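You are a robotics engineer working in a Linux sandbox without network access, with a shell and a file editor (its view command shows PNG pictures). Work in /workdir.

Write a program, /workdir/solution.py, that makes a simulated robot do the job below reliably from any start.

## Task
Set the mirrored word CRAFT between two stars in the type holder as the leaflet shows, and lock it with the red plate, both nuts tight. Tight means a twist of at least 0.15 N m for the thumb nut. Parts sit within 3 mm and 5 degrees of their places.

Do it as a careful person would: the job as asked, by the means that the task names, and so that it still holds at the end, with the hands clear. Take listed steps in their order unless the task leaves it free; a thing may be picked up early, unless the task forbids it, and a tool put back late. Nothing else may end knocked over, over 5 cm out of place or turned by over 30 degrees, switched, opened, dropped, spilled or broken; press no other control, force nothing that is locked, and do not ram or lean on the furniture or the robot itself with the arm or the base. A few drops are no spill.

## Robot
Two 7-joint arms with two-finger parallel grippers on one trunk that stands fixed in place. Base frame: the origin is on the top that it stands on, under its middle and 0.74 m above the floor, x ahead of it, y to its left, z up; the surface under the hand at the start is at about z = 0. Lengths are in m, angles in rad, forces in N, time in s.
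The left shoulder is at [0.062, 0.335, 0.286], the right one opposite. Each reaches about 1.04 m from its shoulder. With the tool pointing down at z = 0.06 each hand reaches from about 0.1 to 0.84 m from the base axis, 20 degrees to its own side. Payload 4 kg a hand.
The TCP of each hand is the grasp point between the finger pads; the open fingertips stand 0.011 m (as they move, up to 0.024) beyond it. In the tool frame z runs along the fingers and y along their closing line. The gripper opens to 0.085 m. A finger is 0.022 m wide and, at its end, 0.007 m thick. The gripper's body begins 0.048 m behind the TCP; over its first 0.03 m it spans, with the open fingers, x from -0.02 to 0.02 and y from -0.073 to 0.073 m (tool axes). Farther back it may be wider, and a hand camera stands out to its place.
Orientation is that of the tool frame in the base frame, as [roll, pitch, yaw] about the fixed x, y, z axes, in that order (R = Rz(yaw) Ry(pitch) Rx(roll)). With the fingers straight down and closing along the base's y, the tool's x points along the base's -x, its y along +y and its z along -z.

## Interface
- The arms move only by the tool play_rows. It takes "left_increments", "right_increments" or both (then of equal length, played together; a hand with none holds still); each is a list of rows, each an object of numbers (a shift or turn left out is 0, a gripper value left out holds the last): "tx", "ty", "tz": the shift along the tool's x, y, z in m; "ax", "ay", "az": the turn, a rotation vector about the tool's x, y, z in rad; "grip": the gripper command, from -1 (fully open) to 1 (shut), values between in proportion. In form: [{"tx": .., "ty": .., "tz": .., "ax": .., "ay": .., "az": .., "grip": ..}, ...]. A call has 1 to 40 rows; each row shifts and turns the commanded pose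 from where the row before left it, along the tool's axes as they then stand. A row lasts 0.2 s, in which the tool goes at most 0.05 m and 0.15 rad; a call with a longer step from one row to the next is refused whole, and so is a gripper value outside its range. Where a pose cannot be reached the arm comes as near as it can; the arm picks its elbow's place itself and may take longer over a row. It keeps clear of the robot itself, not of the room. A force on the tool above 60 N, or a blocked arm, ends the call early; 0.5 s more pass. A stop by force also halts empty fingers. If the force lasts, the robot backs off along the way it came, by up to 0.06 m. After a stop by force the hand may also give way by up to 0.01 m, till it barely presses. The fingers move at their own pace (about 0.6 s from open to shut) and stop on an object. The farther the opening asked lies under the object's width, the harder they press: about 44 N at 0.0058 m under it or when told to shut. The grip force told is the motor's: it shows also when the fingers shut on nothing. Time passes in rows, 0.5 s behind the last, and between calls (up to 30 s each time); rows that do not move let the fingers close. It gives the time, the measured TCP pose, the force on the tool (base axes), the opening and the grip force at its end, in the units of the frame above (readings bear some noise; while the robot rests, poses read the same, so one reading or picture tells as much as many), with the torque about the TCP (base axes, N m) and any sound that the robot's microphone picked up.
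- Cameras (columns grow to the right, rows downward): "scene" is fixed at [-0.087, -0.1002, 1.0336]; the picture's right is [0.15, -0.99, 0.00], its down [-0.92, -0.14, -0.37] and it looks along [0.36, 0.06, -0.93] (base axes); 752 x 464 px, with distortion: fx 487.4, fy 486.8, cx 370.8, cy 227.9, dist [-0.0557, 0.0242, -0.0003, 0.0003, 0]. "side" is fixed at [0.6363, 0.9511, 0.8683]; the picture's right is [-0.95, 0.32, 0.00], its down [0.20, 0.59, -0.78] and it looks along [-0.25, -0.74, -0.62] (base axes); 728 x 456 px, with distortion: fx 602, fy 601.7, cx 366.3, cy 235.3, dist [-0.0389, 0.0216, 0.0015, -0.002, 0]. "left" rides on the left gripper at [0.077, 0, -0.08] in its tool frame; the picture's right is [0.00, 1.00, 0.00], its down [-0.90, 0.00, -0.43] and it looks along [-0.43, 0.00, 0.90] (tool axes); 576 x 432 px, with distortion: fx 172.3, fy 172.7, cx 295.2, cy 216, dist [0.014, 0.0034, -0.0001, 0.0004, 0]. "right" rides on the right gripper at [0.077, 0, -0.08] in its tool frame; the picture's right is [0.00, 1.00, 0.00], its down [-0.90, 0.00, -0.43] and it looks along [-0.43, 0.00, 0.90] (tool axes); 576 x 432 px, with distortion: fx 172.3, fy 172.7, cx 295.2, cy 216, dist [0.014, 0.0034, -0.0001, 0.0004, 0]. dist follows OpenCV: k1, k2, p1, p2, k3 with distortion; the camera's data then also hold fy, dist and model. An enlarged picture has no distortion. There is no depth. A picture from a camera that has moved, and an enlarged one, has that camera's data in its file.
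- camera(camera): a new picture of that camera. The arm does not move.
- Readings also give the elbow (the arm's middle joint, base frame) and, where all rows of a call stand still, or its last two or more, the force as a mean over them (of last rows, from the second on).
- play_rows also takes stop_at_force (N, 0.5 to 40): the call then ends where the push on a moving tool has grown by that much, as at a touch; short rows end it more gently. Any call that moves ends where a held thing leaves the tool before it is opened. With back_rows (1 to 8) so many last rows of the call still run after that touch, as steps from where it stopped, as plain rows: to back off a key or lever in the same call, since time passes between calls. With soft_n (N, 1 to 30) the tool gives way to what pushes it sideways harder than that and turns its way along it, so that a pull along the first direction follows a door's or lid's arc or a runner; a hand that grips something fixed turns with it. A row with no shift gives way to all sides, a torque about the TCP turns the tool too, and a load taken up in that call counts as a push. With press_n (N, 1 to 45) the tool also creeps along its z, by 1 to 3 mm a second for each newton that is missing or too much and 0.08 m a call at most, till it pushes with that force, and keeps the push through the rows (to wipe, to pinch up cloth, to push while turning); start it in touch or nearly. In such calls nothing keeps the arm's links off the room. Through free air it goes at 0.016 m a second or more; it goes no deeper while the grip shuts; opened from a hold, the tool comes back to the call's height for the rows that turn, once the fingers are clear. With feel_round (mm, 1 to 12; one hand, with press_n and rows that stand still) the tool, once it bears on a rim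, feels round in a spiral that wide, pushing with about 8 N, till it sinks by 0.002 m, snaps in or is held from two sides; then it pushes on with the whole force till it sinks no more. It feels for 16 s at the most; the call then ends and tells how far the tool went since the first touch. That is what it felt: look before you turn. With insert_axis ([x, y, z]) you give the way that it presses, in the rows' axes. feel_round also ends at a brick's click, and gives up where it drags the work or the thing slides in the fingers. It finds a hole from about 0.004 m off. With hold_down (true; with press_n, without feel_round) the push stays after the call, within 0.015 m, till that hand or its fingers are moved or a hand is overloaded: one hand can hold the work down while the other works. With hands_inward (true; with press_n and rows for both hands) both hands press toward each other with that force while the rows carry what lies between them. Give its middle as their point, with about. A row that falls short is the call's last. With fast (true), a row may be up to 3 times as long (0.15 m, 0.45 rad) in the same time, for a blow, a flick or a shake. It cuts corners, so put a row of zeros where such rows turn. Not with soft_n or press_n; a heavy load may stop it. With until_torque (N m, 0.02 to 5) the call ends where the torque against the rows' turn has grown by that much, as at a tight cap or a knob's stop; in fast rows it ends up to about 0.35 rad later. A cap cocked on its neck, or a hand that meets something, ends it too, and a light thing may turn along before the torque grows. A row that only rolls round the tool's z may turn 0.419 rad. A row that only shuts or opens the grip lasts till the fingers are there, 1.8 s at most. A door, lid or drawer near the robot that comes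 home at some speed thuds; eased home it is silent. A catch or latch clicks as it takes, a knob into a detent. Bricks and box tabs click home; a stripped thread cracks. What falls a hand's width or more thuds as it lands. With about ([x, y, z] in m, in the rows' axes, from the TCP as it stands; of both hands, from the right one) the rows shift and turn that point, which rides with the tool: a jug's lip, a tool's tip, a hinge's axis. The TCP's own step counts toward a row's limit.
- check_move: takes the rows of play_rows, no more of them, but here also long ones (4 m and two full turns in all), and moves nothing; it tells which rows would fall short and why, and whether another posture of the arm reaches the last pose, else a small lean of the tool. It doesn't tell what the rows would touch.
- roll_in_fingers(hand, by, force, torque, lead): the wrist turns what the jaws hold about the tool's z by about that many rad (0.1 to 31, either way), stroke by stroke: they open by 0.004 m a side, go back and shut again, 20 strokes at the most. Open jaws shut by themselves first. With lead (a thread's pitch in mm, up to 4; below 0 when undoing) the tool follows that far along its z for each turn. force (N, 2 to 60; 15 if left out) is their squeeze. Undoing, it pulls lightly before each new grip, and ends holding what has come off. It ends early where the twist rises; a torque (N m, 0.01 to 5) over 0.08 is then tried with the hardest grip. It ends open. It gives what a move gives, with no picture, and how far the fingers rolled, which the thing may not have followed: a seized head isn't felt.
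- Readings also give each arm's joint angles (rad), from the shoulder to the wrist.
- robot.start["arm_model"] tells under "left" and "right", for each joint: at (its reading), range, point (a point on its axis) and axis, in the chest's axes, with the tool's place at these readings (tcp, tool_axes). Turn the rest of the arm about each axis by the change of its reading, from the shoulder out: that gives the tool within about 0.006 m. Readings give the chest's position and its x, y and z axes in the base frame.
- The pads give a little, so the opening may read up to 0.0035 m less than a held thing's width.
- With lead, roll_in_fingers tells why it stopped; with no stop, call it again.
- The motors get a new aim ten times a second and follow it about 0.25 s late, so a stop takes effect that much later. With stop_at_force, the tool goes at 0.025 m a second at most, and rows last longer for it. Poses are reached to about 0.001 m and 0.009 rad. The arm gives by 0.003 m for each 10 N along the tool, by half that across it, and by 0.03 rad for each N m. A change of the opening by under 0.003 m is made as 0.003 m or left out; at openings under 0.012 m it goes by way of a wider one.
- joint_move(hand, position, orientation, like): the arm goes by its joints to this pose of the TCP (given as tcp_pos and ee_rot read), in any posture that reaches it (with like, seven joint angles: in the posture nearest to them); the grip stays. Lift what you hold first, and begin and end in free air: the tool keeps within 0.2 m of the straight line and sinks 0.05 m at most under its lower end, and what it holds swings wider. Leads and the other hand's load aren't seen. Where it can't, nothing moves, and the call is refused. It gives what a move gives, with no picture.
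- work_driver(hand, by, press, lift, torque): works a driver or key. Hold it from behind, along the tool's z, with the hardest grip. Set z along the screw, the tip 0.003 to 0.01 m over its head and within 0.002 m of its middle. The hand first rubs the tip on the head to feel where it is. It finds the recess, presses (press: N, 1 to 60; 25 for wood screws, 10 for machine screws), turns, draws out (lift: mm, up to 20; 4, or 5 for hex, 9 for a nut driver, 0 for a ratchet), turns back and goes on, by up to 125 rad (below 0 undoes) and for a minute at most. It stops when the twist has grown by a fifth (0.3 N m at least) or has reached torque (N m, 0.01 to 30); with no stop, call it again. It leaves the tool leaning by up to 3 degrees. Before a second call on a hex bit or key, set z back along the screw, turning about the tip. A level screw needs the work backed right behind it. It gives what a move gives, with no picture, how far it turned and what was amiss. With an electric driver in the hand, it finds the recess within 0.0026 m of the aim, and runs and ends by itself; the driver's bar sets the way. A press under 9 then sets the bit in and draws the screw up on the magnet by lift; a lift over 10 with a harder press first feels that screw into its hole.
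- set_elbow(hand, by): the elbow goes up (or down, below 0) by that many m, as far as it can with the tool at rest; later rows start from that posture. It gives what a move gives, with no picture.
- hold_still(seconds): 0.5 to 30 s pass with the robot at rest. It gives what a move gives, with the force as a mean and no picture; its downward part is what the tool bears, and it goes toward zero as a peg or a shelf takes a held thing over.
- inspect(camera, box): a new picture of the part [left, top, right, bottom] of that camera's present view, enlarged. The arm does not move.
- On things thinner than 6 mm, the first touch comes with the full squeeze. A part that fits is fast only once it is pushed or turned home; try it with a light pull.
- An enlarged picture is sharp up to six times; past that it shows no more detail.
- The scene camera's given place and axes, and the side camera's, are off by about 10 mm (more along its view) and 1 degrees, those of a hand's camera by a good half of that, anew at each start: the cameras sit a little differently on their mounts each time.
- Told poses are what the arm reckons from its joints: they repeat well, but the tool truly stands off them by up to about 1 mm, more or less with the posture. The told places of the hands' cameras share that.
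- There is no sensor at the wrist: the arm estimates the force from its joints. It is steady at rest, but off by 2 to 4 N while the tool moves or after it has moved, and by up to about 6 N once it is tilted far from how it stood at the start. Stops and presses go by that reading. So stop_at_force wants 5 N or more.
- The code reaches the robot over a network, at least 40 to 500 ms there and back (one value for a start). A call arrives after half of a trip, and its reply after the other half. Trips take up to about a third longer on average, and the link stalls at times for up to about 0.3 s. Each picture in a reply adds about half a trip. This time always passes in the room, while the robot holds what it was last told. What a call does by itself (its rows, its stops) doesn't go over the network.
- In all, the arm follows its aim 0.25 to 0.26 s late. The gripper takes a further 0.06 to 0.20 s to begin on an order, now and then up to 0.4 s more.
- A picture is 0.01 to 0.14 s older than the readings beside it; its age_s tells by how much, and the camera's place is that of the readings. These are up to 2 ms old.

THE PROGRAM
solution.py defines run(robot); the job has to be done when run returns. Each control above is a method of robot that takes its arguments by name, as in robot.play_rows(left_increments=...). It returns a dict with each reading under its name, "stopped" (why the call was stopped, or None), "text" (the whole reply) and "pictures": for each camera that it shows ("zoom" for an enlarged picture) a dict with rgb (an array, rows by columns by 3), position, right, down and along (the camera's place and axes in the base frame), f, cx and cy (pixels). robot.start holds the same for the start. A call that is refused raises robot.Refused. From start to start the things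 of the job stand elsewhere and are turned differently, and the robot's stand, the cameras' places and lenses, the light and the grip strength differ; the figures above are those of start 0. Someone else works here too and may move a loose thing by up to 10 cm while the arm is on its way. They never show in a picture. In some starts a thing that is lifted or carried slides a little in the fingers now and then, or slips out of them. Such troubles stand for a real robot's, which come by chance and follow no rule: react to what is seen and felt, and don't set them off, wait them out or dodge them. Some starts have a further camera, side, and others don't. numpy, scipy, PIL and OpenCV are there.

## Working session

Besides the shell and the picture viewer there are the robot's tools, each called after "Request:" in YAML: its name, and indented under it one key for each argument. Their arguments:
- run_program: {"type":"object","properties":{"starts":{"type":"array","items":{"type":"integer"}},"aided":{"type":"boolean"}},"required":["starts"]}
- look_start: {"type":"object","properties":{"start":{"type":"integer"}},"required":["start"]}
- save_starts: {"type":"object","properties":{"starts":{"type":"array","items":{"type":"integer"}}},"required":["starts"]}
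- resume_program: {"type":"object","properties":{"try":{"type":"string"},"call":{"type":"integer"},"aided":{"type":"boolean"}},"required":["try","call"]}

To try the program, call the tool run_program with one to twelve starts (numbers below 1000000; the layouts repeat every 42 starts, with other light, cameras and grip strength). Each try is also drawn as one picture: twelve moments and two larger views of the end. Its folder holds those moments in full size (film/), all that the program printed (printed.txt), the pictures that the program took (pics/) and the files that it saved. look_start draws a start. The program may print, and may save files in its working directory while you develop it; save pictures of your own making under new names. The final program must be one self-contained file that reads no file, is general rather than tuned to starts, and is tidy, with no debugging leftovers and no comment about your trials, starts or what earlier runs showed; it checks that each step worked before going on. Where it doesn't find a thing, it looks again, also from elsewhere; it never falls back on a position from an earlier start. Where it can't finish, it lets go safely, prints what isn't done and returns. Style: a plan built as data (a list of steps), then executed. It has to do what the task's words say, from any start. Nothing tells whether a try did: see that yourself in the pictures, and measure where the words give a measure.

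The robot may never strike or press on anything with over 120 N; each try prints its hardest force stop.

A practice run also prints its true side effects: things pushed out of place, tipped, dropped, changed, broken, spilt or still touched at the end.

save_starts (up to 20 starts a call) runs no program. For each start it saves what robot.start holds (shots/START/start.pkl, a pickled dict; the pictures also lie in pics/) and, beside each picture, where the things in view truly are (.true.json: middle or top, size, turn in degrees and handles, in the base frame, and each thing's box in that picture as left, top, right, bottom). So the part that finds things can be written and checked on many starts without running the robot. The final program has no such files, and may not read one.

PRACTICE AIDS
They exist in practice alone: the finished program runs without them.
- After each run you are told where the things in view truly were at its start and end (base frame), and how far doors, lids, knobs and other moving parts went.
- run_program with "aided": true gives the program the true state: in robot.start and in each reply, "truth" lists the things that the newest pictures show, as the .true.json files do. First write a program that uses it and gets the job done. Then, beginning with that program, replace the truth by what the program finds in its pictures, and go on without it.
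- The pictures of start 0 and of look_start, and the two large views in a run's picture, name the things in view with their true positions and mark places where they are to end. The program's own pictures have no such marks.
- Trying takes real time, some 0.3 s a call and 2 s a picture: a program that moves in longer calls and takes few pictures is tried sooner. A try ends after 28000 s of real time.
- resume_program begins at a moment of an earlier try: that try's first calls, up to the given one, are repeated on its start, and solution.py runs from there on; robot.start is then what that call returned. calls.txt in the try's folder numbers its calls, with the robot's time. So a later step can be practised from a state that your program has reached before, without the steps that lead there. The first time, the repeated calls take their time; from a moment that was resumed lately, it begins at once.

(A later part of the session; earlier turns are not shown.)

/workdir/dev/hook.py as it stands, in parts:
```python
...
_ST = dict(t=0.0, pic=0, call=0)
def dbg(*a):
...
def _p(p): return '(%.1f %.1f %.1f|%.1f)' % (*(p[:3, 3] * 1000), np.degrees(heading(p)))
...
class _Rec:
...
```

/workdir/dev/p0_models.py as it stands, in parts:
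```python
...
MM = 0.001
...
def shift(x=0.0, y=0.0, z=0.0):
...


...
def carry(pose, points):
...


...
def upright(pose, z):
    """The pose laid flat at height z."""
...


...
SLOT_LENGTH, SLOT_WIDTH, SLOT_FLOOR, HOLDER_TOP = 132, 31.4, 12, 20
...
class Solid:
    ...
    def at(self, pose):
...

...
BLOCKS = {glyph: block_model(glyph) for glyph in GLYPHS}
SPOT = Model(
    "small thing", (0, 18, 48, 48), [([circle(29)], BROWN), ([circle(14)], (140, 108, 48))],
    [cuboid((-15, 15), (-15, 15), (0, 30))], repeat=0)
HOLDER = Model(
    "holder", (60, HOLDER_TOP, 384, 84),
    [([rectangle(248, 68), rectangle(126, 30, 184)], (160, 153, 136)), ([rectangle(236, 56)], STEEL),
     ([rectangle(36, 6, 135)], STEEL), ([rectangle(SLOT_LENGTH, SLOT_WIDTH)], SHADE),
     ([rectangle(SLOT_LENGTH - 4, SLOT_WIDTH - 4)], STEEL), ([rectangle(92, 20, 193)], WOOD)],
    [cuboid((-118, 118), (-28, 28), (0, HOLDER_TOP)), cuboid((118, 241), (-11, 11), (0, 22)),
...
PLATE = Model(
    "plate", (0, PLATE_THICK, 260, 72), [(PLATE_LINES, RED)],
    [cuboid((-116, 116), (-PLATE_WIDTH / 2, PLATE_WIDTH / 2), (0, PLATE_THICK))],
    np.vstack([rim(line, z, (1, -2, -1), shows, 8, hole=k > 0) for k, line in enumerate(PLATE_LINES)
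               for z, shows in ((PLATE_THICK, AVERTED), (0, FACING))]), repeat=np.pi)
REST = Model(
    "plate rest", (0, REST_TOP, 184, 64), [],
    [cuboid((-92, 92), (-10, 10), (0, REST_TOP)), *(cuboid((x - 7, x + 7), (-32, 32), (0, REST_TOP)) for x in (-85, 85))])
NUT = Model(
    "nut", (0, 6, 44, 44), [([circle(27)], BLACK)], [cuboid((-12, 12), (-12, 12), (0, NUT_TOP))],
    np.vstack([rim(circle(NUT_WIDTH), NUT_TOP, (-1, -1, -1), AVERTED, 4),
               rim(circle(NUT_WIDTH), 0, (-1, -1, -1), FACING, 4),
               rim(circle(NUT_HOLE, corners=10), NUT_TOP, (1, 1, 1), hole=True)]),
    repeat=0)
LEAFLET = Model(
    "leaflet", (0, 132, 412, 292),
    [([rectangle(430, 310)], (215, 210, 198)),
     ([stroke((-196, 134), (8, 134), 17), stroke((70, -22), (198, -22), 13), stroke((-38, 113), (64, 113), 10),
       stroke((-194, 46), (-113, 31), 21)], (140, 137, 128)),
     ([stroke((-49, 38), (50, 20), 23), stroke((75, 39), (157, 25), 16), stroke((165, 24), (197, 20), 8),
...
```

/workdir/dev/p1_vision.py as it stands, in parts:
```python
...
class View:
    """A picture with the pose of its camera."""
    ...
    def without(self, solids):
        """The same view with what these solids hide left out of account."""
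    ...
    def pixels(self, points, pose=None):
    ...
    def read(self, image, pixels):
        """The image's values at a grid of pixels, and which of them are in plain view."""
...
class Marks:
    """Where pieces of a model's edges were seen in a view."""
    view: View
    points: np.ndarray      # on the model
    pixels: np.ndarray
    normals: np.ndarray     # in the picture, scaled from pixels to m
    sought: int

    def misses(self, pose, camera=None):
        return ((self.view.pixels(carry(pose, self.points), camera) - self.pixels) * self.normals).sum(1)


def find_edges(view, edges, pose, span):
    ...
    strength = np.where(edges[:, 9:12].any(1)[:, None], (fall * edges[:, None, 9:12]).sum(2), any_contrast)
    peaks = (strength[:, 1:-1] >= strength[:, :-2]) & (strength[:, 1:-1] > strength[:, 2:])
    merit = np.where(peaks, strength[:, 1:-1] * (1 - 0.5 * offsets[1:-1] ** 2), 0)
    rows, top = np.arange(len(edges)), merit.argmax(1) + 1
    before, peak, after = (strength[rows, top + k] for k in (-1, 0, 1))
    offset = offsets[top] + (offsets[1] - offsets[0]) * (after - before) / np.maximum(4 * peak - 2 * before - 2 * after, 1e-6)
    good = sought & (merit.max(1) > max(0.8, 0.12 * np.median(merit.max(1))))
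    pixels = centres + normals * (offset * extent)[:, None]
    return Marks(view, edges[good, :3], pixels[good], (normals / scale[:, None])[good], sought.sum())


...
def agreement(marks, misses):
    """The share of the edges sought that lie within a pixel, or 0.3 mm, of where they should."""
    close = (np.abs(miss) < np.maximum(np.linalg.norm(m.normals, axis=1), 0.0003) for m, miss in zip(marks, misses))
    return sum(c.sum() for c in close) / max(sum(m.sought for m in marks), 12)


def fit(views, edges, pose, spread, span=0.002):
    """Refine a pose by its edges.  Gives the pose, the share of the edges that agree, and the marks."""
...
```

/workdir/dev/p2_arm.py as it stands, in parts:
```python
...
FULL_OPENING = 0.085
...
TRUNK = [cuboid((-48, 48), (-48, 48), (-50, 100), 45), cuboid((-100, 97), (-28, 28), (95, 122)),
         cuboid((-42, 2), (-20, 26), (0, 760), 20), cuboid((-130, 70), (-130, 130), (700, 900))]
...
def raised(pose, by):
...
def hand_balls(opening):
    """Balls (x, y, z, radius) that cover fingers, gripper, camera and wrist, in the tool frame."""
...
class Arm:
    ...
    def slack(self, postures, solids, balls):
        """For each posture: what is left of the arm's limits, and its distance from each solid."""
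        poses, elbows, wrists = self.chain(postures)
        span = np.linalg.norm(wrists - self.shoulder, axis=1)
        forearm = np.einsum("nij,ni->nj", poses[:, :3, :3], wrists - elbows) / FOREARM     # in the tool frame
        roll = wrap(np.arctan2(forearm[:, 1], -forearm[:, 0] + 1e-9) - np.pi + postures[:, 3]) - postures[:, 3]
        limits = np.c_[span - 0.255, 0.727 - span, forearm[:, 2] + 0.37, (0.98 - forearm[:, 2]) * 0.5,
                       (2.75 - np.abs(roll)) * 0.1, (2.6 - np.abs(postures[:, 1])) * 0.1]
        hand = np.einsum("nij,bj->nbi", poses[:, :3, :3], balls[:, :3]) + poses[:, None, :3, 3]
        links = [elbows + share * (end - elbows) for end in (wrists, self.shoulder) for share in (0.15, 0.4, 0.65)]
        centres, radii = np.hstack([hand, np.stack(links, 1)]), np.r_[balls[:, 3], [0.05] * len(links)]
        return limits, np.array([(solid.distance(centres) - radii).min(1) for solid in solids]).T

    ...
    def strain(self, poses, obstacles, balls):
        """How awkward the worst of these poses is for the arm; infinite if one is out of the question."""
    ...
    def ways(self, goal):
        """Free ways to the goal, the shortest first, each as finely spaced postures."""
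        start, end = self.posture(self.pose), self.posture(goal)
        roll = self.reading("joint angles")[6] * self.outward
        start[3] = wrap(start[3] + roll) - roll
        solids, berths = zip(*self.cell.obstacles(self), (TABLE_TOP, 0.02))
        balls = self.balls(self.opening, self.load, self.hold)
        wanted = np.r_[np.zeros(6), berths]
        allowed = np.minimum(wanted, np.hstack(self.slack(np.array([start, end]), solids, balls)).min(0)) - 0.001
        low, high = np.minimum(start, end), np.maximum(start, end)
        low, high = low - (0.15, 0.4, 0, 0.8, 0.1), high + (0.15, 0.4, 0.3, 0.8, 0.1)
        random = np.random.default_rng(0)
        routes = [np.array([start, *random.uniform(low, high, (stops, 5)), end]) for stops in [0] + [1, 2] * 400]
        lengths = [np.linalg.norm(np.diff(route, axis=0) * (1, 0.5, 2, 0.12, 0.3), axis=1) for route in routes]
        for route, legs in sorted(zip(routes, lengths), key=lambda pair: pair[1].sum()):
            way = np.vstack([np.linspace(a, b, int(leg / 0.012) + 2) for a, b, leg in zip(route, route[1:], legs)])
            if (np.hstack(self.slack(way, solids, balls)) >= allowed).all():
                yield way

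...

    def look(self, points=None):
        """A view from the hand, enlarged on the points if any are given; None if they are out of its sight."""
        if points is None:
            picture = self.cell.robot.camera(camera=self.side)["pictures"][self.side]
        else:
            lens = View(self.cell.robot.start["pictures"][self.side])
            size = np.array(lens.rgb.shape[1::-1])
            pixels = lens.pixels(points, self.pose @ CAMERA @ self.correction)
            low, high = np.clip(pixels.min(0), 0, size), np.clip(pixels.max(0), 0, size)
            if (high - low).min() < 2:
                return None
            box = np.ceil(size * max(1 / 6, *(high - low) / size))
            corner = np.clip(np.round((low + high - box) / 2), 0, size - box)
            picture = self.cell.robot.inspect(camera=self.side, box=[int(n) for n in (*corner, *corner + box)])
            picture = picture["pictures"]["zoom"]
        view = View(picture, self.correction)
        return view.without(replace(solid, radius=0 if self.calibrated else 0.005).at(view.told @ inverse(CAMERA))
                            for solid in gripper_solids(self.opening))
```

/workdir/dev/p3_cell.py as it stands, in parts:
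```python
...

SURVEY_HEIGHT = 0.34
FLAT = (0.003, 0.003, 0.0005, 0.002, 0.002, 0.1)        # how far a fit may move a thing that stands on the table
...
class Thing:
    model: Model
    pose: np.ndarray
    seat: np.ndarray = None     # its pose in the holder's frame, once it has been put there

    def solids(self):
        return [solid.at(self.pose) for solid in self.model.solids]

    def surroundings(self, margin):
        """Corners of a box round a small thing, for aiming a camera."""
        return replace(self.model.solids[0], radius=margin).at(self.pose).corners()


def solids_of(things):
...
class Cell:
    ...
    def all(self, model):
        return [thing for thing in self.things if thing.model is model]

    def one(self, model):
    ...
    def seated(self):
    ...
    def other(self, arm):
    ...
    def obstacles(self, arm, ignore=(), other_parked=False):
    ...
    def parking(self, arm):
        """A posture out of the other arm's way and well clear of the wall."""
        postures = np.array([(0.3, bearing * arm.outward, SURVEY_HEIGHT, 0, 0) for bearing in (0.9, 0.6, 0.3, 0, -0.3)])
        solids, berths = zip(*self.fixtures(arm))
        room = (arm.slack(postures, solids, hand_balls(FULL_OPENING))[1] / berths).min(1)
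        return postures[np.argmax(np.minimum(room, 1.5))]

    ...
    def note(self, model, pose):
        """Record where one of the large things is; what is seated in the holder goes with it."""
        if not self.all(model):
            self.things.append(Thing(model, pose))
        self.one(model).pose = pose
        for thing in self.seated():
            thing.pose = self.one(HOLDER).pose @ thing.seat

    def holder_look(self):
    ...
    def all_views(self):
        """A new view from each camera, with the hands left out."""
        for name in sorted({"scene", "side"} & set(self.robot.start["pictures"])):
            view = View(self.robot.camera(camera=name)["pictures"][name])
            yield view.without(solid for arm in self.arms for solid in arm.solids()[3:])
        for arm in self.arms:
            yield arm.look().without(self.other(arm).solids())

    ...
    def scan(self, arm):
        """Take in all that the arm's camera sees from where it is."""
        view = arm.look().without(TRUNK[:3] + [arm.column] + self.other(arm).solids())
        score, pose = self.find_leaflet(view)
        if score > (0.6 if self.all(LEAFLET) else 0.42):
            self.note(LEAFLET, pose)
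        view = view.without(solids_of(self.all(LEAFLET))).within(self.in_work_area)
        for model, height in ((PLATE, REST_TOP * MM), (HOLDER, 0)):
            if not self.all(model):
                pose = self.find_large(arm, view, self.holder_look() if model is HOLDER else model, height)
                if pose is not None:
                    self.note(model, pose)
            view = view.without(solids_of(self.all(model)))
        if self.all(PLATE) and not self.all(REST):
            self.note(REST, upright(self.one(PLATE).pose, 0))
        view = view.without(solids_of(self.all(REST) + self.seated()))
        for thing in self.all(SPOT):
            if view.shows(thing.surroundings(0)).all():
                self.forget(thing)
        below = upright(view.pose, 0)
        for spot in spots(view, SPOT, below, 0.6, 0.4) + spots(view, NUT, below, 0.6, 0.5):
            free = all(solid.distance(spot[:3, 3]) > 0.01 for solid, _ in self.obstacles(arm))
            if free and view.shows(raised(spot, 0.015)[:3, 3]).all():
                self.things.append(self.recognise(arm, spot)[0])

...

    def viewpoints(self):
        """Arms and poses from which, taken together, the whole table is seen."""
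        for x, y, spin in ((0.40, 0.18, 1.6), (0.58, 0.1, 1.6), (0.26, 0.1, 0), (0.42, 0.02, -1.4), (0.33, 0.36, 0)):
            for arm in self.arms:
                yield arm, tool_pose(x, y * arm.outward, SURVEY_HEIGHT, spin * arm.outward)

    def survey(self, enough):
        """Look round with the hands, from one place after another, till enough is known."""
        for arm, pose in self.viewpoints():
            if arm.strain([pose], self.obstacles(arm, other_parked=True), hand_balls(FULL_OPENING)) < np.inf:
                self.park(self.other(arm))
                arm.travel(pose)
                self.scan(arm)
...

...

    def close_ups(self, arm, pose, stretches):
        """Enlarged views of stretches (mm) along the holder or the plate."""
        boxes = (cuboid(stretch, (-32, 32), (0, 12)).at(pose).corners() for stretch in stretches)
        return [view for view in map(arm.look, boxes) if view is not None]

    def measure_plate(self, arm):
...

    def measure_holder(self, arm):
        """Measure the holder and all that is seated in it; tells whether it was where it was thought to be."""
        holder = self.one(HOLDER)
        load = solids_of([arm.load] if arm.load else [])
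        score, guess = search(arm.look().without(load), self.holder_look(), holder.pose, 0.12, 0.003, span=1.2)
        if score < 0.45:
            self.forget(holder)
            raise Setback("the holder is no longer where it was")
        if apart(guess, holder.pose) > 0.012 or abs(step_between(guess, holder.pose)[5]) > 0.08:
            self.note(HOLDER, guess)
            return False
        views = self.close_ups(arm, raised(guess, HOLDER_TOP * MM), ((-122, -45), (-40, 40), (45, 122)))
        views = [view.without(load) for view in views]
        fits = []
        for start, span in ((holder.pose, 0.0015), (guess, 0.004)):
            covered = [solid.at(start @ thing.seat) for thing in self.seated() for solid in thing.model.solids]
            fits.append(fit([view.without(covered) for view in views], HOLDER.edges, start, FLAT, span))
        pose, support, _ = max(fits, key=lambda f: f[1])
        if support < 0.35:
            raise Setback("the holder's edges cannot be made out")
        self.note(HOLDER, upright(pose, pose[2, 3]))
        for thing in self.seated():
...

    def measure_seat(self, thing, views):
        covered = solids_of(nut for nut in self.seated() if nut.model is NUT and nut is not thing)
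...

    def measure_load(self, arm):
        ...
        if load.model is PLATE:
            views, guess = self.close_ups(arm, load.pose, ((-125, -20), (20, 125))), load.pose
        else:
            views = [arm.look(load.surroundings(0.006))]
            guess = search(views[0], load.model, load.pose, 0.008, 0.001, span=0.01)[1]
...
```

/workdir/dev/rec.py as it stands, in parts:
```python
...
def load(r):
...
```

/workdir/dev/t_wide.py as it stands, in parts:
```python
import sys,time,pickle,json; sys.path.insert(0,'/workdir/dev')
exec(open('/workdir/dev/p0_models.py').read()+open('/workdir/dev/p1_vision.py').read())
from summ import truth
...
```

```bash
cd /workdir; cat dev/p4_job.py; cat dev/hook.py dev/build.sh dev/d.sh dev/rec.py
```

```text
# ---------------------------------------------------------------- handling things

HOVER = 0.05            # how high the underside of a load travels over the table
TOUCH = 8               # the force (N) that ends a guarded move
LOOSELY = (0.0008, 0.0008, 0.001, 0.012, 0.012, 0.012)
CLOSELY = (0.0005, 0.0004, 0.001, 0.008, 0.008, 0.008)


@dataclass
class Grip:
    """A way to hold a thing."""
    pose: np.ndarray    # of the tool, in the thing's frame
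    width: float
    final: bool         # whether the thing can be put in its place from this grip
    cost: float


def grip_at(width, tips, yaw, lean, final, along=0):
    """A grip with the lowest corner of the fingertips at a given height (mm) on the thing."""
    height = tips + 8 * np.cos(lean) + 11 * abs(np.sin(lean))
    pose = tool_pose(along * MM, 0, height * MM, yaw, lean) @ shift(z=0.008 - fingertip(width * MM))
    return Grip(pose, width * MM, final, 2 * abs(lean) + 3 * (not final))


def grips_for(model):
    leans = np.radians([0, 8, 16, 24, 32, 40, 48, -8, -16, -24])
    if model is PLATE:
        return [grip_at(PLATE_WIDTH, 1.5, yaw, lean, abs(lean) < 0.3) for yaw in (0, np.pi) for lean in leans[:4]]
    if model is NUT:
        return [grip_at(NUT_WIDTH, 3, yaw, lean, lean == 0) for yaw in np.arange(12) * np.pi / 6 for lean in leans]
    width = BLOCK_WIDTH[model.name]
    clear_of_neighbour = (22 - width) / 2 + 1
    return ([grip_at(BLOCK_BODY, 12, yaw, 0, True, clear_of_neighbour) for yaw in (0, np.pi)]
            + [grip_at(width if k % 2 else BLOCK_BODY, 11, k * np.pi / 2, lean, False)
               for k in range(4) for lean in leans])


def overviews(cell, tool, model):
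    """Poses, turned like the tool, from which the holder is in view past a load of that kind."""
    middle = upright(cell.one(HOLDER).pose, 0.11)
    lean = cell.arms[0].posture(tool)[4]
    level = tool_pose(*middle[:3, 3], heading(tool @ DOWN))
    offsets = [shift(y=side * 0.065) for side in (-1, 1)] if model is PLATE else [shift(-0.062)]
    return [level @ offset @ turn(y=lean) for offset in offsets]


def best_overview(cell, arm, tool, model, obstacles, balls):
    return min(((arm.strain([pose], obstacles, balls), pose) for pose in overviews(cell, tool, model)),
               key=lambda option: option[0])


def picking_strain(cell, arm, thing, pose, grip):
    tool = pose @ grip.pose
    obstacles = cell.obstacles(arm, [thing], other_parked=True)
    return arm.strain([tool, raised(tool, HOVER)], obstacles, hand_balls(grip.width + 0.014))


def placing_strain(cell, arm, thing, grip, seat):
    tool = cell.one(HOLDER).pose @ seat @ grip.pose
    obstacles = cell.obstacles(arm, cell.things, other_parked=True)
    balls = arm.balls(grip.width, thing, inverse(grip.pose))
    return (arm.strain([tool, raised(tool, HOVER)], obstacles, balls)
            + 0.5 * best_overview(cell, arm, tool, thing.model, obstacles, balls)[0])


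def direct_options(cell, thing, pose, seats):
    """(cost, arm, grip, seat) for each way to take the thing from the pose straight to its place."""
    for arm in cell.arms:
        placings = {}
        for grip in (grip for grip in grips_for(thing.model) if grip.final):
            cost = picking_strain(cell, arm, thing, pose, grip) + grip.cost + 0.6 * (arm is not cell.active)
            for seat in seats if cost < np.inf else []:
                key = (seat @ grip.pose).round(4).tobytes()
                if key not in placings:
                    placings[key] = placing_strain(cell, arm, thing, grip, seat)
                if placings[key] < np.inf:
                    yield cost + placings[key], arm, grip, seat


def free_spots(cell, arm, thing, grip):
    """(strain, pose) for clear places on the table where the arm can set the thing down, the nearest first."""
    solids = solids_of(other for other in cell.things if other is not thing) + TRUNK
    room = 0.055 + thing.model.solids[0].half[0]
    places = [shift(x, y) for x in np.arange(0.18, 0.64, 0.03) for y in np.arange(-0.27, 0.28, 0.03)]
    for place in sorted(places, key=lambda place: apart(place, thing.pose)):
        if min(solid.distance(place[:3, 3]) for solid in solids) > room:
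            for pose in turned(place @ turn(z=heading(thing.pose)), 2 * np.pi, np.pi / 4):
                strain = picking_strain(cell, arm, thing, pose, grip)
                if strain < np.inf:
                    yield strain, pose


def choose(cell, model, seats):
    """The best way on for a loose thing of this kind: (thing, arm, grip, goal).

    The goal is one of the seats, or, if the grip is not a final one, a spot from where a final one works.
    """
    options = [(cost, thing, arm, grip, seat) for thing in cell.loose(model)
               for cost, arm, grip, seat in direct_options(cell, thing, thing.pose, seats)]
    if not options:
        picks = [(picking_strain(cell, arm, thing, thing.pose, grip) + grip.cost, thing, arm, grip)
                 for thing in cell.loose(model) for arm in cell.arms for grip in grips_for(model)]
        for cost, thing, arm, grip in sorted(picks, key=lambda pick: pick[0])[:4]:
            spots_seen = zip(free_spots(cell, arm, thing, grip), range(400)) if cost < np.inf else []
            for (strain, pose), _ in spots_seen:
                onward = min((option[0] for option in direct_options(cell, thing, pose, seats)), default=np.inf)
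                if onward < np.inf:
                    options.append((cost + strain + onward, thing, arm, replace(grip, final=False), pose))
                    if strain + onward < 1:
                        break
            if options:
                break
    if not options:
        raise Setback(f"no way is found to bring the {model.name} to its place")
    return min(options, key=lambda option: option[0])[1:]


def approach(cell, arm, thing, grip):
    """Hover over the thing and measure it; tells whether it is as it was thought to be."""
    expected = thing.pose
    arm.grip(grip.width + 0.014)
    arm.travel(raised(expected @ grip.pose, HOVER))
    if thing.model is PLATE:
        cell.measure_plate(arm)
    else:
        found, _ = cell.recognise(arm, expected)
        if found.model is not thing.model:
            cell.forget(thing)
            cell.things.append(found)
            return False
        thing.pose = found.pose if thing.model is not NUT else shift(*found.pose[:3, 3] - expected[:3, 3]) @ expected
    return apart(thing.pose, expected) < 0.015 and abs(step_between(thing.pose, expected)[5]) < 0.2


def take(arm, thing, grip):
    tool = thing.pose @ grip.pose
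    arm.straight(raised(tool, 0.024))
    arm.settle(raised(tool, 0.024), LOOSELY)
    if arm.straight(tool, 0.004, stop_at_force=TOUCH):
        raise Setback(f"the fingers met something on their way down to the {thing.model.name}")
    arm.grip(0)
    if not -0.0045 < arm.opening - grip.width < 0.002:
        raise Setback(f"the fingers did not close on the {thing.model.name}")
    hold = inverse(arm.pose) @ thing.pose
    arm.load, arm.hold = thing, shift(y=-hold[1, 3]) @ hold
    arm.straight(raised(arm.aim, HOVER), 0.01)


def release(arm, rise):
    arm.load = None
    arm.grip(min(arm.opening + 0.012, FULL_OPENING))
    arm.straight(raised(arm.aim, rise))


def put_down(arm, pose):
    tool = pose @ inverse(arm.hold)
    arm.travel(raised(tool, HOVER))
    if not arm.straight(raised(tool, 0.006), 0.004, stop_at_force=TOUCH):
        arm.straight(raised(tool, -0.001), 0.001, stop_at_force=TOUCH)
    arm.load.pose = upright(arm.load.pose, 0)
    release(arm, HOVER)


def fetch(cell, model, seats):
    """Get a thing of this kind into a grip from which it can be seated.  Gives the arm and the seat."""
    for _ in range(6):
        if not (cell.loose(model) and cell.all(HOLDER)):
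            cell.survey(lambda: cell.loose(model) and cell.all(HOLDER))
        thing, arm, grip, goal = choose(cell, model, seats)
        cell.use(arm)
        if approach(cell, arm, thing, grip):
            take(arm, thing, grip)
            if grip.final:
                return arm, goal
            put_down(arm, goal)
    raise Setback(f"the {model.name} cannot be got hold of")


def view_holder(cell, arm, seat=None):
    """Measure the holder from over it, with the tool turned as it is to be for seating its load."""
    for _ in range(3):
        tool = cell.one(HOLDER).pose @ seat @ inverse(arm.hold) if arm.load else arm.pose
        balls = arm.balls(arm.opening, arm.load, arm.hold)
        arm.travel(best_overview(cell, arm, tool, arm.load and arm.load.model, cell.obstacles(arm), balls)[1])
        if cell.measure_holder(arm):
            return
    raise Setback("the holder does not stay where it is")


def lower_onto(cell, arm, seat, mouth):
    """Bring the load down into its seat; mouth is how high over that it is still free.  Gives the height left."""
    def goal(height):
        return raised(cell.one(HOLDER).pose @ seat @ inverse(arm.hold), height)

    above = HOVER - seat[2, 3]
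    arm.travel(goal(above))
    arm.settle(goal(above), LOOSELY)
    if not arm.straight(goal(mouth), 0.004, stop_at_force=TOUCH):
        arm.settle(goal(mouth), CLOSELY)
        arm.straight(goal(0), 0.0015, stop_at_force=TOUCH)
    return arm.pose[2, 3] - goal(0)[2, 3]


def leave_seated(cell, arm):
    """Let the load go where it is in the holder, and see how it sits."""
    thing = arm.load
    thing.seat = inverse(cell.one(HOLDER).pose) @ thing.pose
    release(arm, 0.04)
    view_holder(cell, arm)
    return thing


# ---------------------------------------------------------------- the steps

def block_seat(index):
    """Where a block belongs: the row starts at the holder's free end, with a hair of play between blocks."""
    widths = [BLOCK_WIDTH[glyph] for glyph in WORD[::-1]]
    return shift((0.5 + 0.25 * index + sum(widths[:index]) + widths[index] / 2 - SLOT_LENGTH / 2) * MM, 0, SLOT_FLOOR * MM)


def look_round(cell):
    for arm in cell.arms:
        arm.straight(raised(arm.pose, SURVEY_HEIGHT - arm.pose[2, 3]), 0.03)
    for attempt in range(3):
        score, pose = max(map(cell.find_leaflet, cell.all_views()), key=lambda found: found[0])
        if score > 0.42:
            cell.note(LEAFLET, pose)
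            break
        for arm in cell.arms:
            posture = np.array([0.28, 0.2 * arm.outward, SURVEY_HEIGHT + 0.1 * attempt, 0, 0.3])
            arm.travel(arm.chain(posture[None])[0][0])
    needed = [BLOCKS[glyph] for glyph in WORD] + [HOLDER, PLATE, NUT, NUT]
    cell.survey(lambda: all(len(cell.all(model)) >= needed.count(model) for model in needed))


def set_block(cell, index):
    model, seat = BLOCKS[WORD[::-1][index]], block_seat(index)
    arm, _ = fetch(cell, model, [seat])
    half = BLOCK_WIDTH[model.name] / 2 * MM
    for _ in range(3):
        view_holder(cell, arm, seat)
        cell.measure_load(arm)
        row_end = max([-SLOT_LENGTH / 2 * MM] + [thing.seat[0, 3] + thing.model.solids[0].half[0] for thing in cell.seated()])
        play = min(0.002, (SLOT_LENGTH / 2 * MM - row_end) / 2 - half)
        entry = shift(row_end + play + half - seat[0, 3], 0, 0.0005) @ seat
        if lower_onto(cell, arm, entry, (HOLDER_TOP - SLOT_FLOOR + 2) * MM) < 0.003:
            break
        arm.straight(raised(arm.pose, 0.03))
    else:
        raise Setback(f"block {model.name} does not go into the slot")
    if index < len(WORD) - 1:
        slide = cell.one(HOLDER).pose[:3, 0] * (seat[0, 3] - entry[0, 3])
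        arm.straight(shift(*slide) @ arm.aim, 0.001, stop_at_force=TOUCH)
    leave_seated(cell, arm)


def lay_plate(cell):
    seats = [shift(z=HOLDER_TOP * MM) @ turn(z=yaw) for yaw in (0, np.pi)]
    arm, seat = fetch(cell, PLATE, seats)
    for _ in range(3):
        view_holder(cell, arm, seat)
        cell.measure_load(arm)
        if lower_onto(cell, arm, seat, (STUD_TOP - HOLDER_TOP + 4) * MM) < 0.003:
            break
        arm.straight(raised(arm.pose, 0.03))
    else:
        raise Setback("the plate does not go down over the studs")
    leave_seated(cell, arm)


def fit_nut(cell, end):
    seats = [shift(end * STUD_X * MM, 0, (STUD_TOP - 3) * MM) @ turn(z=yaw) for yaw in np.arange(12) * np.pi / 6]
    arm, seat = fetch(cell, NUT, seats)
    view_holder(cell, arm, seat)
    cell.measure_load(arm)
    lower_onto(cell, arm, seat, 0.006)
    nut, arm.load = arm.load, None
    for _ in range(4):
        reply = arm.call("roll_in_fingers", hand=arm.side, by=25, force=15, torque=0.25, lead=1.0)
        print(reply["text"])
        if "twist" in reply["text"]:
            break
    arm.load = nut
    nut.pose = arm.pose @ arm.hold
    leave_seated(cell, arm)


def stand_clear(cell):
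    for arm in cell.arms:
        cell.park(arm)


def recover(cell):
    """After a setback: fingers up and empty."""
    for arm in cell.arms:
        if not arm.load and arm.opening < 0.06:
            arm.grip(arm.opening + 0.02)
        if arm.pose[2, 3] < 0.085:
            arm.straight(raised(arm.pose, 0.09 - arm.pose[2, 3]))
        if arm.load:
            grip = Grip(inverse(arm.hold), arm.opening, False, 0)
            spot = next((pose for strain, pose in free_spots(cell, arm, arm.load, grip) if strain < 1), None)
            put_down(arm, spot)


PLAN = [
    ("find the parts", look_round),
    *((f"set block {index + 1}, {glyph}", set_block, index) for index, glyph in enumerate(WORD[::-1])),
    ("lay the plate on", lay_plate),
    ("tighten the nut at the free end", fit_nut, -1),
    ("tighten the nut at the handle", fit_nut, 1),
    ("take the hands away", stand_clear),
]


def run(robot):
    cell = Cell(robot)
    for number, (title, action, *arguments) in enumerate(PLAN):
        for _ in range(3):
            try:
                action(cell, *arguments)
                print(f"Done: {title}")
                break
            except Setback as setback:
                print(f"Setback in '{title}': {setback}")
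                recover(cell)
        else:
            print("Not done:", "; ".join(step[0] for step in PLAN[number:]))
            return


# ---- development hooks (not part of the final program)
import pickle as _pk, time as _tm, traceback as _tb, builtins as _bi
np.set_printoptions(precision=2, suppress=True, linewidth=200)
_LOG, _TXT = [], []
_ST = dict(t=0.0, pic=0, call=0)
def dbg(*a):
    _TXT.append('[%3d %3d %5.1f] ' % (_ST['call'], _ST['pic'], _ST['t']) + ' '.join(str(x) for x in a))
def print(*a):
    dbg('>>', *a); _bi.print(*a)
def _p(p): return '(%.1f %.1f %.1f|%.1f)' % (*(p[:3, 3] * 1000), np.degrees(heading(p)))
def _s(a, b): return '[%.2f %.2f %.2f|%.1f %.1f %.1f]' % tuple(step_between(a, b) * 1000)
class _Rec:
    def __init__(s, r): s.r = r; s.start = r.start; s.Refused = r.Refused
    def __getattr__(s, n):
        def f(**k):
            try: rep = getattr(s.r, n)(**k)
            except s.r.Refused as e:
                _LOG.append((n, k, e.args)); dbg('REFUSED', n, e); raise
            _ST['call'] += 1; _ST['t'] = rep.get('time', _ST['t']); _ST['pic'] += bool(rep.get('pictures'))
            c = dict(rep); c['pictures'] = {a: {x: y for x, y in b.items() if x != 'rgb'} for a, b in (rep.get('pictures') or {}).items()}
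            _LOG.append((n, k, c))
            if n == 'check_move':
                if 'every row' not in rep['text']: dbg('check', rep['text'][:300].replace('\n', ' '))
            elif rep.get('stopped'): dbg('STOP', rep['stopped'])
            for line in rep['text'].splitlines():
                if 'sound' in line or 'heard' in line: dbg('SOUND', line)
            if n == 'roll_in_fingers': dbg('ROLL', {a: b for a, b in k.items()}, rep['text'][:420].replace('\n', ' | '))
            return rep
        return f
def _wrap(o, n, after):
    f = getattr(o, n) if not isinstance(o, dict) else o[n]
    def g(*a, **k):
        t = _tm.time(); r = f(*a, **k); m = after(r, *a, **k)
        if m: dbg(n, m, '(%.1fs)' % (_tm.time() - t) if _tm.time() - t > 3 else '')
        return r
    o.__setitem__(n, g) if isinstance(o, dict) else setattr(o, n, g)
_G = globals()
_wrap(_G, 'search', lambda r, v, m, near, *a, **k: None if _ST.get('quiet') else '%s %.2f %s' % (m.name, r[0], _p(r[1])))
_wrap(_G, 'fit', lambda r, v, e, p, *a, **k: None if _ST.get('quiet') else 'sup %.2f n %s %s d%s' % (r[1], [(len(m.points), int(m.sought)) for m in r[2]], _p(r[0]), _s(p, r[0])))
_wrap(_G, 'spots', lambda r, v, m, *a: '%s %d' % (m.name, len(r)))
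_wrap(_G, 'choose', lambda r, *a: '%s %s %s final %s q %s goal %s' % (r[0].model.name, _p(r[0].pose), r[1].side, r[2].final, r[1].posture(r[0].pose @ r[2].pose), _p(r[3])))
_wrap(_G, 'lower_onto', lambda r, c, a, s, m: 'left %.2f load in holder %s F %s' % (r * 1000, _s(c.one(HOLDER).pose @ s, a.load.pose), a.reading('wrist_force')))
_wrap(Cell, 'find_leaflet', lambda r, *a: '%.2f %s' % (r[0], _p(r[1])))
_rec0 = Cell.recognise
def _rec1(*a):
    _ST['quiet'] = True
    try: return _rec0(*a)
    finally: _ST['quiet'] = False
Cell.recognise = _rec1
_wrap(Cell, 'recognise', lambda r, *a: '%s %.2f %s' % (r[0].model.name, r[1], _p(r[0].pose)))
_wrap(Cell, 'calibrate', lambda r, c, a: '%s %s' % (a.side, _s(np.eye(4), a.correction)))
_wrap(Cell, 'measure_holder', lambda r, c, a: '%s %s seats %s' % (r, _p(c.one(HOLDER).pose), ' '.join(t.model.name + _p(t.seat) for t in c.seated())))
_wrap(Cell, 'measure_load', lambda r, c, a: 'hold %s w %.1f' % (_s(DOWN, a.hold), a.opening * 1000))
_wrap(Arm, 'travel', lambda r, a, g: '%s %s err %s j %s' % (a.side, _p(g @ DOWN), _s(g, a.pose), np.array(a.reading('joint angles'))))
_wrap(Arm, 'straight', lambda r, a, g, *x, **k: '%s %s err %s F %s' % (r, _p(g @ DOWN), _s(g, a.pose), a.reading('wrist_force')))
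_wrap(Arm, 'grip', lambda r, a, w: '%.1f -> %.1f' % (w * 1000, a.opening * 1000))
_wrap(Cell, 'scan', lambda r, c, a: 'KNOWN ' + ' '.join(t.model.name + _p(t.pose) for t in c.things))
_run = run
def run(robot):
    t = _tm.time()
    try: _run(_Rec(robot))
    except Exception: print(_tb.format_exc())
    finally:
        _bi.print('real time %.0f, sim %.0f, calls %d, pictures %d' % (_tm.time() - t, _ST['t'], _ST['call'], _ST['pic']))
        open('dbg.txt', 'w').write('\n'.join(_TXT) + '\n'); _pk.dump((robot.start, _LOG), open('log.pkl', 'wb'))
#!/bin/bash
# build.sh [extra files]: solution.py = parts + extras
cd /workdir/dev; cat p0_models.py p1_vision.py p2_arm.py p3_cell.py p4_job.py "$@" > ../solution.py; python3 -m py_compile ../solution.py; rm -rf ../__pycache__; wc -l ../solution.py
#!/bin/bash
# d.sh run from to [regex]
f=$(ls -d /workdir/runs/$(printf %03d $1)_*)/dbg.txt
awk -F'[][]' -v a=${2:-0} -v b=${3:-99999} '{split($2,x," "); if (x[1]>=a && x[1]<=b) print}' $f | grep -E "${4:-.}" | cut -c1-${W:-210}
import pickle, glob, cv2, json, numpy as np, os, sys
np.set_printoptions(precision=2, suppress=True, linewidth=200)
def code(parts=('p0_models','p1_vision','p2_arm','p3_cell','p4_job')):
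    import types
    m=types.ModuleType('sol'); sys.modules['sol']=m
    exec(compile('\n'.join(open(f'/workdir/dev/{p}.py').read() for p in parts),'sol','exec'),m.__dict__)
    return m
def rundir(r):
    return glob.glob(f'/workdir/runs/{int(r):03d}_*')[0]
def load(r):
    d=rundir(r)
    st,log=pickle.load(open(d+'/log.pkl','rb'))
    files=sorted((f for f in glob.glob(d+'/pics/*.png') if not os.path.basename(f).startswith('000_')),key=lambda f:int(os.path.basename(f).split('_')[0]))
    out=[]; rd=dict(st); k=0
    for n,kw,rep in log:
        if not isinstance(rep,dict): continue
        if n not in('camera','inspect','check_move'): rd=dict(rd); rd.update(rep)
        for name,p in rep['pictures'].items():
            p=dict(p); p['file']=files[k]; k+=1
            out.append(dict(method=n,cam=kw['camera'],kw=kw,pic=p,readings=rd,truth=rep.get('truth')))
    return st,out
def rgb(e):
    p=e['pic']
    if 'rgb' not in p: p['rgb']=cv2.imread(p['file'])[...,::-1]
    return p
def view(m,e,corr=np.eye(4)):
    v=m.View(rgb(e),corr)
    return v.without(s.at(v.told@m.inverse(m.CAMERA)) for s in m.gripper_solids(e['readings'][e['cam']+'_grip_width']))
def P(m,p): return '(%.1f %.1f %.1f|%.1f)' % (*(p[:3, 3] * 1000), np.degrees(m.heading(p)))
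def draw(m,v,edges,pose,marks=None,k=2):
    im=cv2.resize(np.ascontiguousarray(v.rgb[...,::-1]*(0.5+0.5*v.clear[...,None])).astype(np.uint8),None,fx=k,fy=k,interpolation=cv2.INTER_CUBIC)
    f=lambda p:tuple(int(x) for x in np.round(((p+0.5)*k-0.5)*16))
    a=v.pixels(m.carry(pose,edges[:,:3]-edges[:,3:6])); b=v.pixels(m.carry(pose,edges[:,:3]+edges[:,3:6]))
    facing=((v.pose[:3,3]-m.carry(pose,edges[:,:3]))*(edges[:,6:9]@pose[:3,:3].T)).sum(1)*edges[:,12]>=0
    for p,q in zip(a[facing],b[facing]): cv2.line(im,f(np.clip(p,-999,2999)),f(np.clip(q,-999,2999)),(0,255,0),1,cv2.LINE_AA,4)
    if marks is not None:
        for p in marks.pixels: cv2.circle(im,f(p),24,(0,0,255),-1,cv2.LINE_AA,4)
    return im
```

```bash
cd /workdir; cp -r dev/p*.py /tmp/ 2>/dev/null; git init -q . 2>/dev/null; printf 'runs/\nshots/\ndev/shots/\ndev/v/\nv/\nstart*/\n*.png\n*.pkl\n' > .gitignore; git add dev/*.py dev/*.sh >/dev/null 2>&1; git -c user.email=a@b -c user.name=me commit -qm wip 2>&1 | tail -1
python3 - <<'E'
import re
def sub(f,a,b,n=1):
    s=open(f).read(); assert s.count(a)>=1,(f,a); open(f,'w').write(s.replace(a,b) if n==0 else s.replace(a,b,n))
f='dev/p1_vision.py'
sub(f,'''    points: np.ndarray      # on the model
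    pixels: np.ndarray
    normals: np.ndarray     # in the picture, scaled from pixels to m
    sought: int

    def misses(self, pose, camera=None):
        return ((self.view.pixels(carry(pose, self.points), camera) - self.pixels) * self.normals).sum(1)
''','''    sought: np.ndarray      # the pieces that should have shown
    found: np.ndarray       # those that did
    pixels: np.ndarray
    normals: np.ndarray     # in the picture, scaled from pixels to m

    def misses(self, pose, camera=None):
        return ((self.view.pixels(carry(pose, self.found[:, :3]), camera) - self.pixels) * self.normals).sum(1)
''')
sub(f,'''    return Marks(view, edges[good, :3], pixels[good], (normals / scale[:, None])[good], sought.sum())''',
'''    return Marks(view, edges[sought], edges[good], pixels[good], (normals / scale[:, None])[good])''')
sub(f,'''    """The share of the edges sought that lie within a pixel, or 0.3 mm, of where they should."""
    close = (np.abs(miss) < np.maximum(np.linalg.norm(m.normals, axis=1), 0.0003) for m, miss in zip(marks, misses))
    return sum(c.sum() for c in close) / max(sum(m.sought for m in marks), 12)
''','''    """The share of the edges that lie within a pixel, or 0.3 mm, of where they should: the lesser of x and y."""
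    close = [m.found[np.abs(miss) < np.maximum(np.linalg.norm(m.normals, axis=1), 0.0003)]
             for m, miss in zip(marks, misses)]
    agreeing, sought = ((np.vstack(pieces)[:, 6:8] ** 2).sum(0) for pieces in (close, [m.sought for m in marks]))
    return min(agreeing / np.maximum(sought, 5))
''')
f='dev/p2_arm.py'
sub(f,'''                       (2.75 - np.abs(roll)) * 0.1, (2.6 - np.abs(postures[:, 1])) * 0.1]
''','''                       (2.75 - np.abs(roll)) * 0.1, (2.6 - np.abs(postures[:, 1])) * 0.1, elbow_out - 0.06]
''')
sub(f,'''        limits = np.c_[span''','''        elbow_out = ((elbows - self.shoulder) * (wrists - self.shoulder))[:, :2].sum(1) / postures[:, 0]
        limits = np.c_[span''')
sub(f,"wanted = np.r_[np.zeros(6), berths]","wanted = np.r_[np.zeros(7), berths]")
sub(f,"radius=0 if self.calibrated else 0.005","radius=0.001 if self.calibrated else 0.003")
f='dev/p3_cell.py'
sub(f,"SURVEY_HEIGHT = 0.34","SURVEY_HEIGHT = 0.32")
sub(f,'''    seat: np.ndarray = None     # its pose in the holder's frame, once it has been put there
''','''    seat: np.ndarray = None     # its pose in the holder's frame, once it has been put there
    astray: bool = False        # whether it has to be found anew
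''')
sub(f,"return [thing for thing in self.things if thing.model is model]","return [thing for thing in self.things if thing.model is model and not thing.astray]")
sub(f,'''        postures = np.array([(0.3, bearing * arm.outward, SURVEY_HEIGHT, 0, 0) for bearing in (0.9, 0.6, 0.3, 0, -0.3)])
''','''        postures = np.array([(radius, bearing * arm.outward, height, 0, 0) for bearing in (0.9, 0.6, 0.3, 0, -0.3)
                             for radius, height in ((0.36, 0.2), (0.41, 0.33), (0.3, 0.13))])
''')
sub(f,'''        if not self.all(model):
            self.things.append(Thing(model, pose))
        self.one(model).pose = pose
        for thing in self.seated():
            thing.pose = self.one(HOLDER).pose @ thing.seat
''','''        self.things = [thing for thing in self.things if thing.model is not model] + [Thing(model, pose)]
        for thing in self.seated() if model is HOLDER else ():
            thing.pose = pose @ thing.seat
''')
sub(f,'''        view = arm.look().without(TRUNK[:3] + [arm.column] + self.other(arm).solids())
''','''        view = arm.look().without(TRUNK[:3] + [arm.column] + self.other(arm).solids())
''')
sub(f,'''        view = view.without(solids_of(self.all(REST) + self.seated()))
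''','''        if self.seated() and not self.all(HOLDER):
            return
        view = view.without(solids_of(self.all(REST) + self.seated()))
''')
sub(f,"((0.40, 0.18, 1.6), (0.58, 0.1, 1.6), (0.26, 0.1, 0), (0.42, 0.02, -1.4), (0.33, 0.36, 0))",
      "((0.44, 0.17, 1.6), (0.58, 0.1, 1.6), (0.3, 0, 0), (0.42, 0.02, -1.4), (0.47, 0.36, 0))")
s=open(f).read()
a=s.index('    def measure_holder'); b=s.index('    def measure_seat')
s=s[:a]+'''    def measure_holder(self, arm):
        """Measure the holder and all that is seated in it; tells whether it was about where it was thought to be."""
        holder = self.one(HOLDER)
        views = self.close_ups(arm, raised(holder.pose, HOLDER_TOP * MM), ((-126, -45), (-40, 40), (45, 126)))
        fits = [(holder.pose, 0)]
        for along, span in ((0, 0.0015), (0, 0.005), (-0.006, 0.005), (0.006, 0.005)) if views else ():
            start = holder.pose @ shift(along)
            covered = [solid.at(start @ thing.seat) for thing in self.seated() for solid in thing.model.solids]
            fits.append(fit([view.without(covered) for view in views], HOLDER.edges, start, FLAT, span)[:2])
            if fits[-1][1] > 0.75:
                break
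        pose, support = max(fits, key=lambda f: f[1])
        if support < 0.45:
            holder.astray = True
            return False
        self.note(HOLDER, upright(pose, pose[2, 3]))
        for thing in self.seated():
            self.measure_seat(thing, views)
        return True

'''+s[b:]
s=s.replace('''        return [view for view in map(arm.look, boxes) if view is not None]
''','''        return [view for view in map(arm.look, boxes) if view is not None]
''')
open(f,'w').write(s)
f='dev/p2_arm.py'
sub(f,'''    def look(self, points=None):
        """A view from the hand, enlarged on the points if any are given; None if they are out of its sight."""
''','''    def look(self, points=None, past_load=True):
        """A view from the hand, enlarged on the points if any are given; None if they are out of its sight."""
''')
sub(f,'''        view = View(picture, self.correction)
        return''','''        view = View(picture, self.correction).without(self.load.solids() if self.load and past_load else [])
        return''')
f='dev/p3_cell.py'
sub(f,'''    def close_ups(self, arm, pose, stretches):''','''    def close_ups(self, arm, pose, stretches, past_load=True):''')
sub(f,'''        return [view for view in map(arm.look, boxes) if view is not None]''','''        return [view for view in (arm.look(box, past_load) for box in boxes) if view is not None]''')
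sub(f,"self.close_ups(arm, load.pose, ((-125, -20), (20, 125))), load.pose","self.close_ups(arm, load.pose, ((-125, -20), (20, 125)), past_load=False), load.pose")
sub(f,"views = [arm.look(load.surroundings(0.006))]","views = [arm.look(load.surroundings(0.006), past_load=False)]")
f='dev/p4_job.py'
sub(f,"upright(cell.one(HOLDER).pose, 0.11)","upright(cell.one(HOLDER).pose, 0.14)")
sub(f,"[shift(-0.062)]","[shift(-0.042)]")
sub(f,'''        if cell.measure_holder(arm):
            return
''','''        if cell.measure_holder(arm):
            return
        cell.survey(lambda: cell.all(HOLDER), [arm])
''')
sub(f,"posture = np.array([0.28, 0.2 * arm.outward, SURVEY_HEIGHT + 0.1 * attempt, 0, 0.3])","posture = np.array([0.4, (0.2 - 0.3 * attempt) * arm.outward, SURVEY_HEIGHT, 0, 0.3])")
f='dev/p3_cell.py'
sub(f,'''    def survey(self, enough):''','''    def survey(self, enough, arms=None):''')
sub(f,'''        for arm, pose in self.viewpoints():
            if arm.strain([pose], self.obstacles(arm, other_parked=True), hand_balls(FULL_OPENING)) < np.inf:''',
'''        for arm, pose in self.viewpoints(arms or self.arms):
            if arm.strain([pose], self.obstacles(arm, other_parked=True), hand_balls(FULL_OPENING)) < np.inf:''')
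sub(f,'''    def viewpoints(self):''','''    def viewpoints(self, arms):''')
sub(f,'''            for arm in self.arms:
                yield arm, tool''','''            for arm in arms:
                yield arm, tool''')
f='dev/hook.py'
sub(f,"[(len(m.points), int(m.sought)) for m in r[2]]","[(len(m.found), len(m.sought)) for m in r[2]]")
sub(f,"'%s %s seats %s' % (r, _p(c.one(HOLDER).pose),","'%s %s seats %s' % (r, r and _p(c.one(HOLDER).pose),")
sub(f,'''_run = run
''','''_MODELS = {m.name: m for m in (*BLOCKS.values(), SPOT, HOLDER, PLATE, REST, NUT, LEAFLET)}
def _save(cell, k):
    things = [{**t.__dict__, 'model': t.model.name} for t in cell.things]
    arms = [{a: b for a, b in arm.__dict__.items() if a not in ('cell', 'column', 'load')} for arm in cell.arms]
    rest = {a: b for a, b in cell.__dict__.items() if a not in ('robot', 'arms', 'things', 'active', 'readings')}
    _pk.dump((things, arms, rest, cell.active and cell.active.side, cell.robot.start, {a: b for a, b in cell.readings.items() if a != 'pictures'}), open('state%d.pkl' % k, 'wb'))
    dbg('STEP', k, 'at call', _ST['call'])
def _load(cell, file):
    things, arms, rest, active, start, readings = _pk.load(open(file, 'rb'))
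    cell.things = [Thing(**{**t, 'model': _MODELS[t['model']]}) for t in things]
    for arm, d in zip(cell.arms, arms): arm.__dict__.update(d)
    cell.__dict__.update(rest); cell.readings.update(readings)
    cell.active = next((a for a in cell.arms if a.side == active), None)
def _step(k, f):
    def g(cell, *a):
        if _ST.get('resume'): _load(cell, _ST.pop('resume'))
        if k not in _ST: _ST[k] = 1; _save(cell, k)
        return f(cell, *a)
    return g
PLAN = [(s[0], _step(k, s[1]), *s[2:]) for k, s in enumerate(PLAN)]
_run = run
''')
sub(f,'''    t = _tm.time()
    try: _run(_Rec(robot))''','''    t = _tm.time(); rec = _Rec(robot)
    if _ST.get('resume'): rec.start = _pk.load(open(_ST['resume'], 'rb'))[4]
    try: _run(rec)''')
sub(f,"_pk.dump((robot.start, _LOG)","_pk.dump((rec.start, _LOG)")
E
dev/build.sh hook.py
```

```text
bash: line 79: git: command not found
1461 ../solution.py
```

Request:
run_program:
  starts: [0]

```text
start 0: the program ran to its end; ended at 672 s after 427 calls; force stops 0; side effects: none; picture: runs/014_start0/film.png
truly, at the start (base frame, m): type holder middle [0.239, -0.086, 0.019], turned -173.0 degrees; star type block middle [0.339, 0.111, 0.014], turned 58.0 degrees; letter t type block middle [0.279, 0.048, 0.014], turned -157.0 degrees; letter f type block middle [0.327, 0.289, 0.014], turned 39.0 degrees; letter a type block middle [0.336, 0.032, 0.014], turned 11.0 degrees; letter r type block middle [0.364, 0.36, 0.014], turned 128.0 degrees; letter c type block middle [0.17, 0.001, 0.014], turned -129.0 degrees; star type block middle [0.206, 0.171, 0.014], turned -134.0 degrees; keeper plate middle [0.342, -0.312, 0.015], turned -107.0 degrees; thumb nut middle [0.15, -0.177, 0.006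], turned -32.0 degrees; thumb nut middle [0.195, -0.255, 0.006], turned -55.0 degrees; leaflet middle [0.592, 0.034, 0.133], turned -88.0 degrees; plate rest middle [0.342, -0.312, 0.006], turned -107.0 degrees; letter l type block middle [0.34, 0.22, 0.014], turned -87.0 degrees; eraser middle [0.67, -0.55, 0.006], turned -104.0 degrees; letter k type block middle [0.27, 0.16, 0.014], turned -93.0 degrees
truly, at the end (base frame, m): type holder middle [0.239, -0.086, 0.019], turned -173.0 degrees; star type block middle [0.243, -0.086, 0.026], turned -172.0 degrees; letter t type block middle [0.339, -0.073, 0.026], turned -173.0 degrees; letter f type block middle [0.322, -0.076, 0.026], turned -173.0 degrees; letter a type block middle [0.302, -0.078, 0.026], turned -172.0 degrees; letter r type block middle [0.281, -0.081, 0.026], turned -173.0 degrees; letter c type block middle [0.262, -0.083, 0.026], turned -173.0 degrees; star type block middle [0.356, -0.071, 0.026], turned -173.0 degrees; keeper plate middle [0.3, -0.079, 0.023], turned 7.0 degrees; thumb nut middle [0.15, -0.177, 0.006], turned -32.0 degrees; thumb nut middle [0.195, -0.255, 0.006], turned -55.0 degrees; plate rest middle [0.342, -0.312, 0.006], turned -107.0 degrees; eraser middle [0.67, -0.55, 0.006], turned -104.0 degrees; letter l type block middle [0.34, 0.22, 0.014], turned -87.0 degrees
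Done: find the parts
Done: set block 1, *
Done: set block 2, T
Done: set block 3, F
Done: set block 4, A
Done: set block 5, R
Done: set block 6, C
Done: set block 7, *
Setback in 'lay the plate on': not everything that is needed can be found
Setback in 'lay the plate on': not everything that is needed can be found
Setback in 'lay the plate on': not everything that is needed can be found
Not done: lay the plate on; tighten the nut at the free end; tighten the nut at the handle; take the hands away
real time 603, sim 671, calls 427, pictures 132
```

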